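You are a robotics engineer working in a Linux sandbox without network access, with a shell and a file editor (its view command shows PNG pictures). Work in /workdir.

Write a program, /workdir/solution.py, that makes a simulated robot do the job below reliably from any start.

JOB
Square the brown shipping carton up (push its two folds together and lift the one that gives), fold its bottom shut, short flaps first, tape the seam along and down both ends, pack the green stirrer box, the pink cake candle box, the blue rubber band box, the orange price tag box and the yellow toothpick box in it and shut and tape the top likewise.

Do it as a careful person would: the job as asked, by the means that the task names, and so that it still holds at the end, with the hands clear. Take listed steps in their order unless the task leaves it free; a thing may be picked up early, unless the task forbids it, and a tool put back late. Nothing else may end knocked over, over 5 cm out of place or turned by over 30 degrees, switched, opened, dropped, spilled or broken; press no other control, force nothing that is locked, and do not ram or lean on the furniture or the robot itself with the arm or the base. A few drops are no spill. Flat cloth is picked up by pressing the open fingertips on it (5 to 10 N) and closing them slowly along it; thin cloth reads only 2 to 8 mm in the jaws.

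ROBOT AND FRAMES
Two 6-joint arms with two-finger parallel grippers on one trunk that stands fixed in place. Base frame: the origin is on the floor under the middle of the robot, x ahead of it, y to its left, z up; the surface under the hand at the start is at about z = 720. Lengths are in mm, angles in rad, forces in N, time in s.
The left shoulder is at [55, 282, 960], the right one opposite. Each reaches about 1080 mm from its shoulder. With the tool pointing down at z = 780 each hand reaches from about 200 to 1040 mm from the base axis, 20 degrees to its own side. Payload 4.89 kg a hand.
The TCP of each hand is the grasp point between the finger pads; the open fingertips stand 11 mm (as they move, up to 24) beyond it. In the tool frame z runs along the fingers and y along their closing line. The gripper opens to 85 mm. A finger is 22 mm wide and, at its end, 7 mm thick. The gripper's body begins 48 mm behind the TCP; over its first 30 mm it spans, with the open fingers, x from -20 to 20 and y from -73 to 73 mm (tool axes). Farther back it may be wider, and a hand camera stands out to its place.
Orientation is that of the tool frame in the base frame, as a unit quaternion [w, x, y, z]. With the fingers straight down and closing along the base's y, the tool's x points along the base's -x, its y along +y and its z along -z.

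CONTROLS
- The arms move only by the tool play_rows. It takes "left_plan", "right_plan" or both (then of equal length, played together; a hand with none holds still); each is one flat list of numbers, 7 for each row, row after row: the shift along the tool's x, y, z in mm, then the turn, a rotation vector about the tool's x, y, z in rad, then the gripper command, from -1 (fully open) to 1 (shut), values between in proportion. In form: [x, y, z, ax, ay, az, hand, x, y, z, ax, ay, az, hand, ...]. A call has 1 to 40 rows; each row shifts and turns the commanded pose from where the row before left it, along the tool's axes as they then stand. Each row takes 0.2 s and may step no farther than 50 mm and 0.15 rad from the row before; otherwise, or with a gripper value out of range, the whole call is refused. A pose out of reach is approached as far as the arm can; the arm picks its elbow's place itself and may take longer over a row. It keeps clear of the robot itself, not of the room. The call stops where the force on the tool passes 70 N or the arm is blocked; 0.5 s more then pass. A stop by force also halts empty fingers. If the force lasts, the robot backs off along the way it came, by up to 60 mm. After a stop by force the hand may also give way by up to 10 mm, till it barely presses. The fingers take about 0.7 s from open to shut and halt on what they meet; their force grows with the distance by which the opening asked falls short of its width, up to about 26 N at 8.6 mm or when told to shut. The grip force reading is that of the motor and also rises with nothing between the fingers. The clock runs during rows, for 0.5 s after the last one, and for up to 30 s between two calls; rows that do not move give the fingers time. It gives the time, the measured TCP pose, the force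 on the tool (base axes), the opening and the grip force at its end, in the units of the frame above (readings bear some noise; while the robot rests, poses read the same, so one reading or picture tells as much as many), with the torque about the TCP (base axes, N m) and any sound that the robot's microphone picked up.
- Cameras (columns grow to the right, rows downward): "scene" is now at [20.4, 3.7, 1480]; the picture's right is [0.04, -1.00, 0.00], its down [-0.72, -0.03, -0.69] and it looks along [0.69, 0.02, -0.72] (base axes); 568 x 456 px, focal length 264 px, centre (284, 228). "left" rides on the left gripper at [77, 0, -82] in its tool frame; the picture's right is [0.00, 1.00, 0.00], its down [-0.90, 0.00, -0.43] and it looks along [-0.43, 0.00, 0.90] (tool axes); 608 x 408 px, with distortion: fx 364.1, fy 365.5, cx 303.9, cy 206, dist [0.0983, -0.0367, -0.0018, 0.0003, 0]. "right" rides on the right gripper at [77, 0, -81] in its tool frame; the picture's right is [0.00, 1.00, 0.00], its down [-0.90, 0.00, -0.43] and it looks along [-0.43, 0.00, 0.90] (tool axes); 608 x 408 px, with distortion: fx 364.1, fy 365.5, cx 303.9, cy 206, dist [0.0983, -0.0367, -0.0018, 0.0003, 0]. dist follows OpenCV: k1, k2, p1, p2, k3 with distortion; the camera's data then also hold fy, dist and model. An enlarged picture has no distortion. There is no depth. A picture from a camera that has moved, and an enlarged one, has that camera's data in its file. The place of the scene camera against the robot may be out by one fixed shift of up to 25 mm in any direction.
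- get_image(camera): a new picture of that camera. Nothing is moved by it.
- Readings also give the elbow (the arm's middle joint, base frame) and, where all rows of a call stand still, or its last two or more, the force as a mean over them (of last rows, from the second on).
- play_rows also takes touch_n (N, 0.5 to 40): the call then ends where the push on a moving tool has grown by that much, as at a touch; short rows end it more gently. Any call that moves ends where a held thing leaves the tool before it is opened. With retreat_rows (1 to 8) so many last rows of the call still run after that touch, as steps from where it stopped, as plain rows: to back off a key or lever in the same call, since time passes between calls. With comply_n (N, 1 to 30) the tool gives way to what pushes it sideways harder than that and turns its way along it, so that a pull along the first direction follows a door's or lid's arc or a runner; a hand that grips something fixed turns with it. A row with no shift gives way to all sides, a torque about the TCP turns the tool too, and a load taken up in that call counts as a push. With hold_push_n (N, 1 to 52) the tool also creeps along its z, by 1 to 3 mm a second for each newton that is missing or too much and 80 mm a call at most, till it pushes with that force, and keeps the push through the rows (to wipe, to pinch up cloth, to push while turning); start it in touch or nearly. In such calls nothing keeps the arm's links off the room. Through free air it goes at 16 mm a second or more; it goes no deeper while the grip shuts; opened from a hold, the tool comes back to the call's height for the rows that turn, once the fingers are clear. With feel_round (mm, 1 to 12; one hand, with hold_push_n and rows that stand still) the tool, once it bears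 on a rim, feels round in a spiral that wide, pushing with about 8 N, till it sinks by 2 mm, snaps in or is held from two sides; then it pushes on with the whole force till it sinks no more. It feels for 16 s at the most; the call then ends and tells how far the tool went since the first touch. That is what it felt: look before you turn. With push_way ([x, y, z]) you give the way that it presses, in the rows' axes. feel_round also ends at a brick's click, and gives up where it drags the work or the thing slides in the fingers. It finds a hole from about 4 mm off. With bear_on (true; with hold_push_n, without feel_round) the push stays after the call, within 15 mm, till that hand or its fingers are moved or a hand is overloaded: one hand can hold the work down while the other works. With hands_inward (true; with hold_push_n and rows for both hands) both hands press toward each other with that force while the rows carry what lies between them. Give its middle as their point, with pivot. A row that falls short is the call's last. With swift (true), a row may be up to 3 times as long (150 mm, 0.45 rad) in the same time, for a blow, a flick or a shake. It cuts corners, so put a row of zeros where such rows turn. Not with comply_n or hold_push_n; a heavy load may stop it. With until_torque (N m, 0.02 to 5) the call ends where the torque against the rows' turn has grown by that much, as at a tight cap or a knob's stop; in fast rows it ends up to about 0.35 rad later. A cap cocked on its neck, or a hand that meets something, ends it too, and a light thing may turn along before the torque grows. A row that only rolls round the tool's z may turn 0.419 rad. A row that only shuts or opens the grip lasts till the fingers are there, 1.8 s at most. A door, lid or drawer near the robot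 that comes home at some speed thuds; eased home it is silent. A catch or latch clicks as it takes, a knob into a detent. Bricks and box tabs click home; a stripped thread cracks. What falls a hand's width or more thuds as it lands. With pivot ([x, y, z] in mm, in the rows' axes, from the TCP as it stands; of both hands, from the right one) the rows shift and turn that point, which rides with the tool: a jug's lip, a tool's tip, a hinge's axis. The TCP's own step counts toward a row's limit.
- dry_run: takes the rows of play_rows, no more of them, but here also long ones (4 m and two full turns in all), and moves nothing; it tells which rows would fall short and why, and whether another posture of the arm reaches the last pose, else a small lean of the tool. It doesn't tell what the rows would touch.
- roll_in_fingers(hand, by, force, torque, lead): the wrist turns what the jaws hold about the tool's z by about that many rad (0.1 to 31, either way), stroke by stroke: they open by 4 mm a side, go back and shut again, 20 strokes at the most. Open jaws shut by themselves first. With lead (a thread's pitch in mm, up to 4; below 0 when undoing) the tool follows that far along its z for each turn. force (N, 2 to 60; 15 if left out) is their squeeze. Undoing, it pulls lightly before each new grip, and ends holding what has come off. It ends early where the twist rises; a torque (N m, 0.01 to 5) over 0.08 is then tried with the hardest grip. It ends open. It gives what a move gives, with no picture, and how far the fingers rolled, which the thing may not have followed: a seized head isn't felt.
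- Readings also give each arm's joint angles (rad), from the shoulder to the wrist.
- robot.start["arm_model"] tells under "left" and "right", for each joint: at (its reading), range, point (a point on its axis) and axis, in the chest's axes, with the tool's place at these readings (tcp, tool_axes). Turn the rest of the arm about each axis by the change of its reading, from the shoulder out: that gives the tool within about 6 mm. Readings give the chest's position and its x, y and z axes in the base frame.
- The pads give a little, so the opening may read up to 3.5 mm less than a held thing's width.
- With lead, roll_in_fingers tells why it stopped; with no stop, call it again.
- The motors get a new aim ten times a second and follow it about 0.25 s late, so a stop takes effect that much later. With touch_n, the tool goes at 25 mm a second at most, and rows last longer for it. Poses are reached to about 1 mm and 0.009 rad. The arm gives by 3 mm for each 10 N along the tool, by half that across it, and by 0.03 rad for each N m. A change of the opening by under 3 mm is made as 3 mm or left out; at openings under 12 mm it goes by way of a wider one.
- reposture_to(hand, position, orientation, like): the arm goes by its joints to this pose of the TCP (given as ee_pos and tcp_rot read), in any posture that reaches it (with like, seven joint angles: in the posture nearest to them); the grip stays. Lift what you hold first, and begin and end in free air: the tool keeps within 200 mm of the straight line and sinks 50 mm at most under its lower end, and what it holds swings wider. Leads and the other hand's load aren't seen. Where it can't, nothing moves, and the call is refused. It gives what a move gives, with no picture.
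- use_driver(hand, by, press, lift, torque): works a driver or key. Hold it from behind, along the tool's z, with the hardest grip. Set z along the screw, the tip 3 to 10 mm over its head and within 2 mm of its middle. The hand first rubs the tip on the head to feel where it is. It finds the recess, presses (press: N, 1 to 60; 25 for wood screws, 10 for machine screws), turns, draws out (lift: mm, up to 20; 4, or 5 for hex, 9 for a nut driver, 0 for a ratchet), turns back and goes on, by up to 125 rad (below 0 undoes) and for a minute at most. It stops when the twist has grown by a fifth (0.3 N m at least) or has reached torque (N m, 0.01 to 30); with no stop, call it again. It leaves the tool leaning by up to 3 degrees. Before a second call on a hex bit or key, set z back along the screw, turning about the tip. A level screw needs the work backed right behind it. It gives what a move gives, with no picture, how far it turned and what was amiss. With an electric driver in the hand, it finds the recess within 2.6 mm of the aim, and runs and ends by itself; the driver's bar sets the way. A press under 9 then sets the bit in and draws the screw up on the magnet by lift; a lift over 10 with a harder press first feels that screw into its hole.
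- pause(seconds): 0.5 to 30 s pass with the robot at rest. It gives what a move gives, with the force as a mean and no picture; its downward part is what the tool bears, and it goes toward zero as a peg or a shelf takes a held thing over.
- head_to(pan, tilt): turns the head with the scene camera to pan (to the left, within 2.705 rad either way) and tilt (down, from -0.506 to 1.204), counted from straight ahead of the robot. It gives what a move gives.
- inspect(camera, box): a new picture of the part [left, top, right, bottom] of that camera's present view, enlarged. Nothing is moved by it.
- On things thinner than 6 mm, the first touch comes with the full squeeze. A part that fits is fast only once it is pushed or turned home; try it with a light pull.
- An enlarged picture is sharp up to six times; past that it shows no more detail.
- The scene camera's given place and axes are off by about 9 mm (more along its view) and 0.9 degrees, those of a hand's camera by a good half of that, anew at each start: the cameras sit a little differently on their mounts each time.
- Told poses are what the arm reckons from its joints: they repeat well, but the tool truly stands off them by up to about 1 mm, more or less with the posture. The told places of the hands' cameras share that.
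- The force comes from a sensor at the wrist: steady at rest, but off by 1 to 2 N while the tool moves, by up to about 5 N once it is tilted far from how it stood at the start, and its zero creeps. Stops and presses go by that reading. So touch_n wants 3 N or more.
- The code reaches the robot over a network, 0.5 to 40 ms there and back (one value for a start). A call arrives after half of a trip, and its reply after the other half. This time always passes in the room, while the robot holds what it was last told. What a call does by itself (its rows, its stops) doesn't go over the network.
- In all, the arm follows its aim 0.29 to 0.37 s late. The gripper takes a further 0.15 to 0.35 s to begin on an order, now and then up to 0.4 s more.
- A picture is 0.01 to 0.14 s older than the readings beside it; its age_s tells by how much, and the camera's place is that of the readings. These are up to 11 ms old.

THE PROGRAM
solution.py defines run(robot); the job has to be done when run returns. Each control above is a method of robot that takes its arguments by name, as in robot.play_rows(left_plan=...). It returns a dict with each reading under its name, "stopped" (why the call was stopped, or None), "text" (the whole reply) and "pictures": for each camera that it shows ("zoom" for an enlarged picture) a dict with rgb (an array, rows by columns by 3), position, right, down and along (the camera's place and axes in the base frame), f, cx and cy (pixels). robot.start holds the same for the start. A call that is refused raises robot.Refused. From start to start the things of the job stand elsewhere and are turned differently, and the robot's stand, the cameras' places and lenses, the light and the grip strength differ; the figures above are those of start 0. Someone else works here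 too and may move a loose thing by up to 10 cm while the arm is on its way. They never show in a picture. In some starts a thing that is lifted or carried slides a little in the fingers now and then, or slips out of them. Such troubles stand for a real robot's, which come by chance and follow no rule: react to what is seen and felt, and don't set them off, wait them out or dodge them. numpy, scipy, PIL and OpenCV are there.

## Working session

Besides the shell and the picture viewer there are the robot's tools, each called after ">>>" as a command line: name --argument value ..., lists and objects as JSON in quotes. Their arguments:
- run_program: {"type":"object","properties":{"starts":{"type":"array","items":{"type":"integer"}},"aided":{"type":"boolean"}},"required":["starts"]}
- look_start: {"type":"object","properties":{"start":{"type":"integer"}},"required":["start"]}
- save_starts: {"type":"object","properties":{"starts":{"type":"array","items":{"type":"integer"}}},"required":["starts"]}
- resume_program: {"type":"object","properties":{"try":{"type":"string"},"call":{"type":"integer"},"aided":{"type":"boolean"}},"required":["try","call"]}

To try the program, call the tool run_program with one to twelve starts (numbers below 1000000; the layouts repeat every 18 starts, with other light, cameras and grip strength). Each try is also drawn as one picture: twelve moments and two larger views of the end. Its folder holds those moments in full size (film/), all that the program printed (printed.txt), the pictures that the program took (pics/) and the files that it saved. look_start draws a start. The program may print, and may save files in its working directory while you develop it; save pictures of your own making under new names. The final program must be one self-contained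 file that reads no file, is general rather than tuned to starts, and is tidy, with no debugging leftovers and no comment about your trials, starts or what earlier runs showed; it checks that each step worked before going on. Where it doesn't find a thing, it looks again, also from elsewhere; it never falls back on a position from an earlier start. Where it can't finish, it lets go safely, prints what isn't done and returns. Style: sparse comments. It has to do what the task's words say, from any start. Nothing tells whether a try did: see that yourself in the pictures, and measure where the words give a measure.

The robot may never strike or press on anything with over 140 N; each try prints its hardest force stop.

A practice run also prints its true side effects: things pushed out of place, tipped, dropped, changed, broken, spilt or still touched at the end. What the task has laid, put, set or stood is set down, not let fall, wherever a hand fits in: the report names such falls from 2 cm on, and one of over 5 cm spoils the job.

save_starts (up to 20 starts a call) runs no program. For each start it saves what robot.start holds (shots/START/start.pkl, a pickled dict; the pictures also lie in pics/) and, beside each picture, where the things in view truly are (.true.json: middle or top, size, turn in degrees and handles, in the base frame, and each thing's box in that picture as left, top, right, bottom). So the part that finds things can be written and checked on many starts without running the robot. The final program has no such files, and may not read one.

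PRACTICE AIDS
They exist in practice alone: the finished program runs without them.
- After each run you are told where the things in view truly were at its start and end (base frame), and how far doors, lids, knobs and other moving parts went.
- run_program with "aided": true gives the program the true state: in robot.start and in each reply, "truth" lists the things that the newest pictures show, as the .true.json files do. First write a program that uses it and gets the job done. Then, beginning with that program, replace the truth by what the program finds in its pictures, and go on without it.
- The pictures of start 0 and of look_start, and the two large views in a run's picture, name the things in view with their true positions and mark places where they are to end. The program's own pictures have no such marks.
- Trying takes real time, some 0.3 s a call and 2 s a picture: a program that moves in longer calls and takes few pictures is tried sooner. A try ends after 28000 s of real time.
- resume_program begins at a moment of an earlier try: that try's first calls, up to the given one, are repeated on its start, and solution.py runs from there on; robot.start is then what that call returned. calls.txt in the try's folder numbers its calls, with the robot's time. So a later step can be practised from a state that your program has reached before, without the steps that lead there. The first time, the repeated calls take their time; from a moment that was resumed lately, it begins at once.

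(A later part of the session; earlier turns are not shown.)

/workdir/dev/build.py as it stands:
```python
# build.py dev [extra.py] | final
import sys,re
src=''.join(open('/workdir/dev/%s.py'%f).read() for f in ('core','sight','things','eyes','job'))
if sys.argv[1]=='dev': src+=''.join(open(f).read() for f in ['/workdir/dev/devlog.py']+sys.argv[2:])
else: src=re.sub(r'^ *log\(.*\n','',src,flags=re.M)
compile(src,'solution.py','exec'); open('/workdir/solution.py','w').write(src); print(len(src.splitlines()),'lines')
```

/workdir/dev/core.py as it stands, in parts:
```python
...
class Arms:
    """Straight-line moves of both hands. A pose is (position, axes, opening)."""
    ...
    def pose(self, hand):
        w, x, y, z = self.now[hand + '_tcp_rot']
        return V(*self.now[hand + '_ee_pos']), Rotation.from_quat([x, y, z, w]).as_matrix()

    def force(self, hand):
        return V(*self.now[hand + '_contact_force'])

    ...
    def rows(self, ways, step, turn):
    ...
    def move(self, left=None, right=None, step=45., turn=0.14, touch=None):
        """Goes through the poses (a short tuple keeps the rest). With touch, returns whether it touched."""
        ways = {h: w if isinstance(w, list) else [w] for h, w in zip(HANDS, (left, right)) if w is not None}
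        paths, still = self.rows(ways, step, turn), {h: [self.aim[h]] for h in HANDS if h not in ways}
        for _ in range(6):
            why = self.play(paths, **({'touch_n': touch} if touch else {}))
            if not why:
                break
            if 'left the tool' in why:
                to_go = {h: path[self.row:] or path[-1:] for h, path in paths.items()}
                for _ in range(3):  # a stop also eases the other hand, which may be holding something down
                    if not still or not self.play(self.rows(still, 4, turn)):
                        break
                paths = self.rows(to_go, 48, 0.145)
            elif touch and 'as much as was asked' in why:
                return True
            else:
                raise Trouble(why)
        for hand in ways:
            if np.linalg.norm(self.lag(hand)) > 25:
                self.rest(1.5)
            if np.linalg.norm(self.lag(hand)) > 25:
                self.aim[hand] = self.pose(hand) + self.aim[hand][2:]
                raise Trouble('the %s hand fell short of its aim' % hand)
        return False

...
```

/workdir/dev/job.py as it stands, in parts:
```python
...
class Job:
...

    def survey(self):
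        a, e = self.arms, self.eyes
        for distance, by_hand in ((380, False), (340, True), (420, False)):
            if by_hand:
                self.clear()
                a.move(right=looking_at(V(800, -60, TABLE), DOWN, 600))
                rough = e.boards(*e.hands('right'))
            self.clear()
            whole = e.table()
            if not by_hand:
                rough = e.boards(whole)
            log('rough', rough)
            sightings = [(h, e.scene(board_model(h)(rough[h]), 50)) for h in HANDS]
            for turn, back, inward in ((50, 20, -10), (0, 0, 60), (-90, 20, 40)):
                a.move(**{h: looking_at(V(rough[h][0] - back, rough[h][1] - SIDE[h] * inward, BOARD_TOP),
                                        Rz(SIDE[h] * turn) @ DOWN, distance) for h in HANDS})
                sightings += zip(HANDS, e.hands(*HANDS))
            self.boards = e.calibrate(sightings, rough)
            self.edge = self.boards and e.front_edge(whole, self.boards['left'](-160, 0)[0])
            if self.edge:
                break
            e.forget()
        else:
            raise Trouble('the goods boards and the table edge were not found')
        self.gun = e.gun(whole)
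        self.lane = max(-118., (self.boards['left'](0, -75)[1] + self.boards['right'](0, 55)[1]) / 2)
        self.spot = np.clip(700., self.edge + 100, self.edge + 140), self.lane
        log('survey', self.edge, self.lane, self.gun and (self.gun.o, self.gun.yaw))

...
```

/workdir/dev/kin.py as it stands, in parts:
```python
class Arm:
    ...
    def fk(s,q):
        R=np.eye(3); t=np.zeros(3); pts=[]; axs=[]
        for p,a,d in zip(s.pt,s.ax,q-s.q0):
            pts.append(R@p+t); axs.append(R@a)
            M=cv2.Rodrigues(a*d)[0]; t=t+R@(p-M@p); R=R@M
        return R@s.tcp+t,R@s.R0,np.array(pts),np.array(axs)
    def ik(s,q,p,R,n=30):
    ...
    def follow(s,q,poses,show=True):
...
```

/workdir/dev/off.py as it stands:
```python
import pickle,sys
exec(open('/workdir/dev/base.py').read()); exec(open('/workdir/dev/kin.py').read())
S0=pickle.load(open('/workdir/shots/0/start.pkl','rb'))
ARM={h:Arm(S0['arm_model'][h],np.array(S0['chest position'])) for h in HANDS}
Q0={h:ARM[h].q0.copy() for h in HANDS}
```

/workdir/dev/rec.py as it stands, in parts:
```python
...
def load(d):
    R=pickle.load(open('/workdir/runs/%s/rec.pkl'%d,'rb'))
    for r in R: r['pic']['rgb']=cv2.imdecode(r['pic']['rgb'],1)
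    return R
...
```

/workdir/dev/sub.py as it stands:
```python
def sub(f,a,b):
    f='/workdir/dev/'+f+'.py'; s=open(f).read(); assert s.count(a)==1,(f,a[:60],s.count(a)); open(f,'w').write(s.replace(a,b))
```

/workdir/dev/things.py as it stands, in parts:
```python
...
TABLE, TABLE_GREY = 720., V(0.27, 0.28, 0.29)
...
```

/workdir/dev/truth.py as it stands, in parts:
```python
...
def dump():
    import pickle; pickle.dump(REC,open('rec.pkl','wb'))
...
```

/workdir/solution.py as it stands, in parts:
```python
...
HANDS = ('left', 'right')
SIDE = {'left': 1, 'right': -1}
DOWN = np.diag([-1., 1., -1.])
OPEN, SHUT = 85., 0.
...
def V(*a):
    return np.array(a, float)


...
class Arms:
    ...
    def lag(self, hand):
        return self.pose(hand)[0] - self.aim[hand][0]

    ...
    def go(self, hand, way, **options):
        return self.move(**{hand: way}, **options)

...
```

```bash
cd /workdir; cat > /tmp/e.py <<'E'
exec(open('/workdir/dev/off.py').read())
np.set_printoptions(precision=2,suppress=True,linewidth=200)
A=ARM['right']; D=np.diag([-1.,1,-1])
def body(q):
    p,R,pt,ax=A.fk(q); z=R[:,2]; w2=p-242*z; n=(pt[4]-pt[3]); n/=np.linalg.norm(n); e1=pt[2]+131*n; a5=(w2-pt[4])/np.linalg.norm(w2-pt[4])
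    S=[(pt[1],e1,60),(e1+15*n,pt[2],60),(pt[2],pt[3],45),(pt[3],pt[4],42)]
    return np.vstack([np.c_[np.linspace(a,b,30),np.full(30,r),np.full(30,i)] for i,(a,b,r) in enumerate(S)])
def clear(q,xs=160,ys=-515,z0=1385):
    B=body(q); d=np.linalg.norm(np.c_[np.maximum(0,B[:,0]-xs),np.maximum(0,B[:,1]-ys),np.maximum(0,z0-B[:,2])],axis=1)-B[:,3]
    return '%.0f%s'%(d.min(),'ueFw'[int(B[d.argmin(),4])])
def way(p0,pts):
    q=A.follow(A.q0.copy(),[(p0,D)],False)[-1][0]; out=[clear(q)]; p=np.array(p0,float)
    for g in pts:
        g=np.array(g,float); n=int(np.ceil(np.linalg.norm(g-p)/45))
        for k in range(1,n+1):
            q,e=A.ik(q,p+(g-p)*k/n,D,100); out.append(clear(q))
        out.append('|'); p=g
    return ' '.join(out)
for p0 in ((294,-523,964),(294,-523,1060),(413,-606,1045),(369,-637,1001),(378,-630,957),(502,-249,1053),(692,-357,972)):
    print(p0); G=(660,-260,1170)
    print('  direct',way(p0,[G]))
    print('  A     ',way(p0,[(560,-300,min(p0[2],980)),G]))
    print('  B     ',way(p0,[(p0[0],p0[1],950),(600,-260,950),G]))
    print('  C     ',way(p0,[(p0[0]+40,-400,940),(660,-260,960),G]))
    print('  D     ',way(p0,[(660,-260,930),G]))
E
python3 /tmp/e.py
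```

```text
(294, -523, 964)
  direct 128F 108F 89F 71F 56F 46F 41F 41F 44F 41e 41e 43e 49e |
  A      128F 120F 108F 93F 77F 60e 47e 41e 41e | 41e 42e 43e 44e 46e 49e |
  B      128F 139F | 128F 112F 94F 76e 56e 45e 40e 42e 47e | 47e 47e 47e 47e 47e 49e |
  C      128F 137F 141F 135F | 98e 68e 52e 44e 40e 41e 45e 61e | 55e 51e 49e 49e 49e |
  D      128F 121F 109F 93F 77F 61e 47e 40e 37e 39e 47e 67e | 59e 54e 51e 49e 49e 49e |
(294, -523, 1060)
  direct 38F 28F 22F 21F 24F 28F 35F 41F 42e 40e 42e 49e |
  A      38F 48F 57F 63F 64F 61F 50e 42e 41e | 41e 42e 43e 45e 49e |
  B      38F 75F 109F 139F | 128F 112F 94F 76e 56e 45e 40e 42e 47e | 47e 47e 47e 47e 47e 49e |
  C      38F 69F 100F 126F 135F | 98e 68e 52e 44e 40e 41e 45e 61e | 55e 51e 49e 49e 49e |
  D      38F 49F 59F 64F 64F 61F 52e 42e 38e 39e 46e 67e | 59e 54e 51e 49e 49e 49e |
(413, -606, 1045)
  direct 19F 13F 9F 10F 15F 24F 33F 39e 38e 41e 49e |
  A      19F 26F 32F 37F 42F 46F 45e 41e 41e | 41e 42e 43e 45e 49e |
  B      19F 33F 43F 49F | 50F 50F 49F 48F 43e 38e 37e 40e 47e | 47e 47e 47e 47e 47e 49e |
  C      19F 33F 46F 57F 65F 68F 62e | 48e 41e 38e 39e 44e 61e | 55e 51e 49e 49e 49e |
  D      19F 25F 29F 33F 36F 39F 35e 33e 35e 45e 67e | 59e 54e 51e 49e 49e 49e |
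(369, -637, 1001)
  direct 45F 39F 32F 25F 19F 18F 22F 28F 36F 39e 39e 42e 49e |
  A      45F 49F 51F 52F 52F 52F 51F 46e 41e 41e | 41e 42e 43e 45e 49e |
  B      45F 53F 59F | 61F 61F 59F 55F 52F 46e 40e 38e 41e 47e | 47e 47e 47e 47e 47e 49e |
  C      45F 58F 71F 81F 88F 90F 83e | 61e 48e 42e 39e 40e 45e 61e | 55e 51e 49e 49e 49e |
  D      45F 48F 48F 47F 45F 43F 42e 35e 33e 35e 46e 67e | 59e 54e 51e 49e 49e 49e |
(378, -630, 957)
  direct 56F 52F 46F 38F 31F 26F 27F 31F 37F 39e 39e 42e 49e |
  A      56F 59F 60F 59F 57F 54F 49e 42e 40e 41e | 41e 42e 43e 44e 46e 49e |
  B      56F 57F | 59F 59F 57F 54F 51F 45e 39e 38e 41e 47e | 47e 47e 47e 47e 47e 49e |
  C      56F 67F 76F 82F 85F 85F 78e | 59e 47e 41e 39e 40e 45e 61e | 55e 51e 49e 49e 49e |
  D      56F 56F 54F 50F 46F 43F 37e 32e 32e 35e 47e 67e | 59e 54e 51e 49e 49e 49e |
(502, -249, 1053)
  direct 40e 42e 44e 45e 46e 49e |
  A      40e 42e 42e 41e | 41e 42e 43e 45e 49e |
  B      40e 41e 42e 43e | 45e 46e 47e | 47e 47e 47e 47e 47e 49e |
  C      40e 42e 43e 43e 40e 35e | 33e 34e 37e 45e 61e | 55e 51e 49e 49e 49e |
  D      40e 43e 45e 47e 52e 67e | 59e 54e 51e 49e 49e 49e |
(692, -357, 972)
  direct 45e 42e 41e 43e 46e 49e |
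  A      45e 36e 35e 38e 41e | 41e 42e 43e 44e 46e 49e |
  B      45e 49e | 44e 44e 47e | 47e 47e 47e 47e 47e 49e |
  C      45e 54e 68e | 62e 59e 59e 61e | 55e 51e 49e 49e 49e |
  D      45e 51e 59e 67e | 59e 54e 51e 49e 49e 49e |
```

```bash
cd /workdir; python3 - <<'E'
import glob,json,numpy as np,collections
out=[]
for d in sorted(glob.glob('/workdir/runs/0[3-6]*_start*')):
    try:
        r=np.array(json.load(open(d+'/pics/000_right.json'))['position'])+[77,0,-82]; l=np.array(json.load(open(d+'/pics/000_left.json'))['position'])+[77,0,-82]
        c=[x.split() for x in open(d+'/calls.txt').read().splitlines()[:4]]
        if c[3][3]!='play_rows' or c[2][3]!='get_image': continue
    except Exception: continue
    n=int(np.ceil(max(np.linalg.norm(r-[660,-260,1170]),np.linalg.norm(l-[660,300,1170]))/45))
    out.append((round(float(c[3][1])-float(c[2][1])-0.2*n,1),n,d.split('/')[-1]))
print(sorted(collections.Counter(o[0] for o in out).items()))
print([o for o in out if o[0]>0.9 or o[1]>8])
E
grep -h "blocked" runs/*/log.txt runs/*/printed.txt | cut -c1-160 | sort | uniq -c | sort -rn | head -20
```

```text
[(-0.5, 1), (0.5, 1), (0.7, 8), (0.8, 82), (0.9, 42), (1.0, 5), (1.1, 2), (1.6, 2), (1.7, 1), (1.8, 1)]
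[(1.1, 6, '032_start130'), (1.6, 5, '034_start696'), (1.0, 5, '036_start1115'), (0.9, 12, '036_start1196'), (0.8, 11, '037_start1308'), (1.0, 11, '038_start1308'), (0.8, 11, '039_start1308'), (0.9, 11, '044_start1809'), (1.0, 5, '044_start1833'), (1.1, 6, '046_start1864'), (1.0, 5, '046_start1884'), (1.8, 11, '047_start2201'), (0.9, 11, '048_start91237'), (1.0, 6, '058_start3025'), (0.5, 12, '058_start4027'), (1.6, 12, '062_start4027'), (-0.5, 10, '062_start5341'), (1.7, 12, '062_start5419')]
      1 stopped in row 4 (right hand): the arm was blocked (forearm on something outside); the commanded pose is now the measured one
      1 stopped in row 2 (right hand): the arm was blocked (forearm on something outside); the commanded pose is now the measured one
      1 clear t3.6 stopped in row 4 (right hand): the arm was blocked (forearm on something outside); the commanded pose is now the measured one L [ 548.3  233.3 1061.1
      1 again t8.1 stopped in row 2 (right hand): the arm was blocked (forearm on something outside); the commanded pose is now the measured one L [ 549.2  234.2 1062.1
      1 above t=4.7 stop stopped in row 11 (right hand): the arm was blocked; the commanded pose is now the measured one l p[765.  155.  919.6] F[-0.3 -1.5 -0.4] gap 85
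      1 Stopped: stopped in row 11 (right hand): the arm was blocked; the commanded pose is now the measured one. Not done: find the things, square the carton up, stand
      1 <run_path>.Trouble: stopped in row 3 (right hand): the arm was blocked (forearm on something outside); the commanded pose is now the measured one
      1 <run_path>.Trouble: stopped in row 11 (right hand): the arm was blocked; the commanded pose is now the measured one
      1 8 STOP stopped in row 2 (right hand): the arm was blocked (forearm on somethi ['left', 'right'] [-0.3  0.6  0.3] [ 0.1 -0.4  0.3]
      1 5 STOP stopped in row 11 (right hand): the arm was blocked; the commanded pos ['left', 'right'] [0.5 0.5 0. ] [-0.3 -1.5 -0.2]
      1 4 STOP stopped in row 4 (right hand): the arm was blocked (forearm on somethi ['left', 'right'] [-0.1 -0.2  0.3] [0.5 0.2 0.1]
      1  t=4.3 stop stopped in row 17 (right hand): the arm was blocked (forearm on something outside); the commanded pose is now the measured one l p[649.9 200.7 899.9
```

```bash
cd /workdir; grep -l "row 11 (right hand): the arm was blocked" runs/*/printed.txt; f=$(grep -l "above t=4.7" runs/*/printed.txt); head -5 $f | cut -c1-500; d=$(dirname $f); head -4 $d/calls.txt; grep -n "'above'" -B8 $d/solution.py | cut -c1-200; python3 - <<'E'
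# extra time per play_rows cannot be told from calls.txt; look at 'again' style calls instead
E
```

```text
runs/011_start13/printed.txt
runs/058_start4027/printed.txt
{'name': 'red tape gun', 'centre': [849.0, -483.0, 749.0], 'size': [307.0, 125.0, 58.0], 'yaw': 4.0, 'tilt': 0, 'foot_top_z': [720.0, 778.0], 'handles': [[757.0, -508.0, 749.0]]}
above t=4.7 stop stopped in row 11 (right hand): the arm was blocked; the commanded pose is now the measured one l p[765.  155.  919.6] F[-0.3 -1.5 -0.4] gap 85.3 | r p[ 708.7 -514.5  890.7] F[-0.8  2.4  0.2] gap 60.5
grip t=8.3 stop None l p[778.6  41.9 768.7] F[ 2.  -1.7 -0.7] gap 85.3 | r p[ 788.5 -504.8  749.4] F[0.2 2.1 0. ] gap 21.9
lift t=13.3 stop None l p[779.2  41.9 745.2] F[ 1.8 -2.3  0.5] gap 85.3 | r p[ 787.6 -502.5  831.3] F[ 0.4  1.7 -4.4] gap 21.9
[-0.32, 0.37, -0.16] 25.7
1 2.0 s play_rows
2 2.0 s get_image
3 4.7 s play_rows
4 4.7 s get_image
134-    tumble(b,c0,V(685,-55,841.5),(108.5,121.5))
135-    b.truth(box=[220,140,380,280])
136-def expB(b,robot):
137-    BOX=[220,160,380,290]
138-    b.move(right=([800,-520,1000],DOWN),v=48); g=b.truth('right',only=None)['red tape gun']; print(g); Rg=Rz(g['yaw']); pg=V(*g['centre']); be=np.radians(45)
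139-    z=V(np.sin(be),0,-np.cos(be)); y=V(0,1,0); Rt=np.array([np.cross(y,z),y,z]).T; pt=V(-62,-18,2)
140-    R=Rg@Rt; p=pg+Rg@pt
141-    RL=Rx(-55)@Rz(90)@DOWN
142:    b.move(right=[(p-R[:,2]*150,R,G(60))],left=([790,100,900],Rx(-30)@Rz(90)@DOWN),v=48); b.show('above'); robot.get_image(camera='right')
```

```bash
cd /workdir; cat > dev/x10.py <<'E'
# dev only: the first move alone, with readings
def MAIN(robot):
    job=Job(robot); a=job.arms; home={h:a.aim[h] for h in HANDS}
    G={'left':(V(660,300,1170),DOWN,OPEN),'right':(V(660,-260,1170),DOWN,OPEN)}
    def play(tag,ways,step=45,upto=None):
        t=a.now['t']; paths=a.rows(ways,step,0.14); paths={h:p[:upto] for h,p in paths.items()}; n=len(paths['right']); why=a.play(paths)
        print(tag,'rows',n,'extra %.1f'%(a.now['t']-t-0.2*n-0.5),why and why[:75],'lag',a.lag('left'),a.lag('right'),'el',a.now['right_elbow'])
    def back():
        play('  back',{h:[(V(560,SIDE[h]*330,950),),(V(*home[h][0][:2],950),),home[h]] for h in HANDS},30)
    for k in range(3):
        play('direct',{h:[G[h]] for h in HANDS},45,[None,9,None][k]); back()
    for k in range(3):
        play('low',{h:[(V(max(a.aim[h][0][0]+40,400),SIDE[h]*380,950),),(V(*G[h][0][:2],970),),G[h]] for h in HANDS},[45,45,30][k]); back()
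E
python3 dev/build.py dev dev/x10.py
```

```text
1580 lines
```

>>> run_program --starts '[4027,5419]'

```text
start 4027: the program ran to its end; ended at 56 s after 15 calls; force stops 0; side effects: none; picture: runs/063_start4027/film.png
truly, at the start (base frame, mm): brown shipping carton middle [792.0, 17.0, 722.0], turned -99.0 degrees; green stirrer box middle [725.0, 222.0, 747.0], turned -92.0 degrees; brown shipping carton inside top [748.0, 24.0, 793.0], turned -99.0 degrees; pink cake candle box middle [810.0, 222.0, 745.0], turned -86.0 degrees; blue rubber band box middle [840.0, -330.0, 749.0], turned -95.0 degrees; orange price tag box middle [897.0, 265.0, 746.0], turned -80.0 degrees; yellow toothpick box middle [750.0, -327.0, 747.0], turned -89.0 degrees; long goods board middle [850.0, 222.0, 730.0], turned -90.0 degrees; brown shipping carton left bottom flap middle [716.0, 65.0, 728.0], turned to 0.0 degrees (shut 90.0, open 0.0)
truly, at the end (base frame, mm): brown shipping carton middle [792.0, 17.0, 722.0], turned -99.0 degrees; green stirrer box middle [725.0, 222.0, 747.0], turned -92.0 degrees; brown shipping carton inside top [748.0, 24.0, 793.0], turned -99.0 degrees; pink cake candle box middle [810.0, 222.0, 745.0], turned -86.0 degrees; blue rubber band box middle [840.0, -330.0, 749.0], turned -95.0 degrees; orange price tag box middle [897.0, 265.0, 746.0], turned -80.0 degrees; yellow toothpick box middle [750.0, -327.0, 747.0], turned -89.0 degrees; long goods board middle [850.0, 222.0, 730.0], turned -90.0 degrees; brown shipping carton left bottom flap middle [716.0, 65.0, 728.0], turned to 0.0 degrees (shut 90.0, open 0.0)
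truly, parts that move: brown shipping carton left bottom flap turns from 90 (shut) to 0 (open) degrees: 0 at the start, 0 to 0 on the way, 0 at the end
direct rows 12 extra 0.4 None lag [-0.7 -0.6  0. ] [ 0.6  0.9 -0.9] el [177.0, -407.9, 1368.0]
  back rows 24 extra 0.1 None lag [ 0.4 -1.3  0.8] [-0.3  0.2  0.6] el [-85.2, -197.0, 1290.9]
direct rows 9 extra 0.3 stopped in row 9 (right hand): the arm was blocked; the commanded pose is n lag [0. 0. 0.] [0. 0. 0.] el [45.0, -410.9, 1385.1]
  back rows 23 extra 0.1 None lag [-0.2 -0.4  1. ] [-0.9  0.8  0.8] el [-87.0, -196.0, 1290.1]
direct rows 12 extra 0.2 None lag [-1.1 -1.2  0.6] [-0.7  0.8 -0.1] el [175.8, -408.0, 1369.1]
  back rows 24 extra 0.1 None lag [-0.7 -1.3  1.1] [-0.7  0.7  0.7] el [-85.9, -196.1, 1290.7]
low rows 16 extra 0.2 None lag [-0.5 -1.8  1. ] [-0.8  0.   1. ] el [175.0, -407.9, 1369.0]
  back rows 24 extra 0.1 None lag [-0.7 -2.   1.4] [-0.9  0.7  1.7] el [-85.1, -195.0, 1290.0]
low rows 16 extra 0.2 None lag [-1.3 -2.3  1.7] [-1.8 -0.6  1.9] el [174.0, -407.9, 1369.1]
  back rows 24 extra 0.1 None lag [-0.3 -2.4  2.5] [-1.9 -0.4  2.4] el [-84.0, -194.2, 1290.1]
low rows 23 extra 0.2 None lag [-0.7 -3.1  2. ] [-2.1 -0.4  2.3] el [173.9, -408.0, 1369.0]
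  back rows 24 extra 0.1 None lag [-0.2 -3.3  3.1] [-2.1 -0.6  3.2] el [-83.9, -193.1, 1288.9]

start 5419: the program ran to its end; ended at 63 s after 15 calls; force stops 0; side effects: none; picture: runs/063_start5419/film.png
truly, at the start (base frame, mm): brown shipping carton middle [808.0, -48.0, 722.0], turned -91.0 degrees; green stirrer box middle [722.0, 189.0, 747.0], turned -95.0 degrees; brown shipping carton inside top [764.0, -47.0, 793.0], turned -91.0 degrees; pink cake candle box middle [807.0, 184.0, 745.0], turned -89.0 degrees; blue rubber band box middle [836.0, -373.0, 749.0], turned -100.0 degrees; orange price tag box middle [950.0, 115.0, 746.0], turned 2.0 degrees; yellow toothpick box middle [747.0, -362.0, 747.0], turned -94.0 degrees; long goods board middle [846.0, 181.0, 730.0], turned -93.0 degrees; brown shipping carton left bottom flap middle [727.0, -11.0, 728.0], turned to 0.0 degrees (shut 90.0, open 0.0); brown shipping carton front bottom flap middle [722.0, -47.0, 722.0], turned to 0.0 degrees (shut 90.0, open 0.0); brown shipping carton left wall middle [809.0, -13.0, 728.0], turned to 2.0 degrees (shut 90.0, open 0.0); rubber ball middle [971.0, 174.0, 754.0], turned -93.0 degrees; brown shipping carton left top flap middle [892.0, -15.0, 728.0], turned to 0.0 degrees (shut 90.0, open 0.0)
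truly, at the end (base frame, mm): brown shipping carton middle [808.0, -48.0, 722.0], turned -91.0 degrees; green stirrer box middle [722.0, 189.0, 747.0], turned -95.0 degrees; brown shipping carton inside top [764.0, -47.0, 793.0], turned -91.0 degrees; pink cake candle box middle [807.0, 184.0, 745.0], turned -89.0 degrees; blue rubber band box middle [836.0, -373.0, 749.0], turned -100.0 degrees; orange price tag box middle [950.0, 115.0, 746.0], turned 2.0 degrees; yellow toothpick box middle [747.0, -362.0, 747.0], turned -94.0 degrees; long goods board middle [846.0, 181.0, 730.0], turned -93.0 degrees; brown shipping carton left bottom flap middle [727.0, -11.0, 728.0], turned to 0.0 degrees (shut 90.0, open 0.0); brown shipping carton front bottom flap middle [722.0, -47.0, 722.0], turned to 0.0 degrees (shut 90.0, open 0.0); brown shipping carton left wall middle [809.0, -13.0, 728.0], turned to 2.0 degrees (shut 90.0, open 0.0); rubber ball middle [971.0, 174.0, 754.0], turned -93.0 degrees; brown shipping carton left top flap middle [892.0, -15.0, 728.0], turned to 0.0 degrees (shut 90.0, open 0.0)
truly, parts that move: brown shipping carton left bottom flap turns from 90 (shut) to 0 (open) degrees: 0 at the start, 0 to 0 on the way, 0 at the end; brown shipping carton front bottom flap turns from 90 (shut) to 0 (open) degrees: 0 at the start, 0 to 0 on the way, 0 at the end; brown shipping carton left wall turns from 90 (shut) to 0 (open) degrees: 2 at the start, 2 to 2 on the way, 2 at the end; brown shipping carton left top flap turns from 90 (shut) to 0 (open) degrees: 0 at the start, 0 to 0 on the way, 0 at the end; brown shipping carton back bottom flap turns from 90 (shut) to 0 (open) degrees: 0 at the start, 0 to 0 on the way, 0 at the end; brown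 shipping carton right bottom flap turns from 90 (shut) to 0 (open) degrees: -0 at the start, -0 to -0 on the way, -0 at the end
direct rows 12 extra 1.3 None lag [-0.6  0.7 -0.2] [-1.  -0.6 -0.5] el [176.1, -408.0, 1369.0]
  back rows 24 extra 1.0 None lag [-0.6  0.8 -0.1] [-0.2 -0.6  0.5] el [-1.1, -317.9, 1368.0]
direct rows 9 extra 1.0 None lag [-0.7  1.1 -0.2] [-1.1 -1.3  0.2] el [82.0, -416.0, 1383.9]
  back rows 22 extra 1.0 None lag [-0.4  1.7 -0.2] [-0.6 -1.  -0.2] el [-0.1, -317.8, 1367.9]
direct rows 12 extra 1.1 None lag [-0.4  2.  -0.3] [-1.3 -2.2 -0.3] el [175.0, -408.0, 1369.0]
  back rows 24 extra 1.0 None lag [-0.5  2.6 -0.1] [-1.  -1.2 -1.1] el [0.2, -318.0, 1367.9]
low rows 18 extra 0.2 None lag [-0.1  2.  -0.3] [-0.8 -2.  -0.3] el [175.0, -408.2, 1369.0]
  back rows 24 extra 0.1 None lag [0.1 2.5 0.3] [-1.  -2.3  0.3] el [0.0, -318.1, 1367.8]
low rows 18 extra 0.2 None lag [0.8 1.8 0.5] [-0.1 -2.6 -0.3] el [176.1, -409.2, 1369.0]
  back rows 24 extra 0.1 None lag [0.6 3.3 1.4] [-0.2 -3.8  0.5] el [0.9, -319.0, 1369.0]
low rows 26 extra 0.2 None lag [-0.2  2.9  1.4] [ 0.7 -3.4 -0.2] el [177.1, -408.9, 1368.9]
  back rows 24 extra 0.2 None lag [0.2 3.  2.1] [ 0.4 -4.7  0.4] el [2.1, -320.1, 1369.0]
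```

```bash
cd /workdir; python3 - <<'E'
exec(open('/workdir/dev/sub.py').read())
sub('core',"""        for _ in range(6):
            why = self.play(paths""","""        for tries in range(6):
            why = self.play(paths""")
sub('core',"""            if 'left the tool' in why:
""","""            if 'left the tool' in why or 'blocked' in why and not tries:
""")
sub('core',"""paths = self.rows(to_go, 48, 0.145)""","""paths = self.rows(to_go, *((20, 0.07) if 'blocked' in why else (48, 0.145)))""")
sub('job',"""    def survey(self):
        a, e = self.arms, self.eyes
""","""    def come_in(self):
        \"\"\"A hand that stands far out to the side comes in low, so that its arm passes under the shelf on the wall.\"\"\"
        for hand in HANDS:
            x, y, _ = self.arms.aim[hand][0]
            if abs(y) > 460:
                way = V(max(x + 40, 400), SIDE[hand] * 380, TABLE + 230), V(660, SIDE[hand] * 280, TABLE + 250)
                self.arms.go(hand, [(p, DOWN) for p in way], step=30)

    def survey(self):
        a, e = self.arms, self.eyes
        self.come_in()
""")
E
cat > dev/x11.py <<'E'
# dev only: lag of each hand after every call
_play=Arms.play; LAGS=[]
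def play(s,paths,**o):
    why=_play(s,paths,**o)
    fr=sys._getframe(1); names=[]
    while fr and len(names)<6: names.append('%s:%d'%(fr.f_code.co_name,fr.f_lineno)); fr=fr.f_back
    LAGS.append((s.now['t'],names,why,list(paths),{h:(s.lag(h),s.force(h),Rotation.from_matrix(s.pose(h)[1]@s.aim[h][1].T).as_rotvec()) for h in HANDS}))
    return why
Arms.play=play
_main=MAIN
def MAIN(robot):
    try: _main(robot)
    finally: pickle.dump(LAGS,open('lags.pkl','wb'))
E
python3 dev/build.py dev dev/x11.py
```

```text
1589 lines
```

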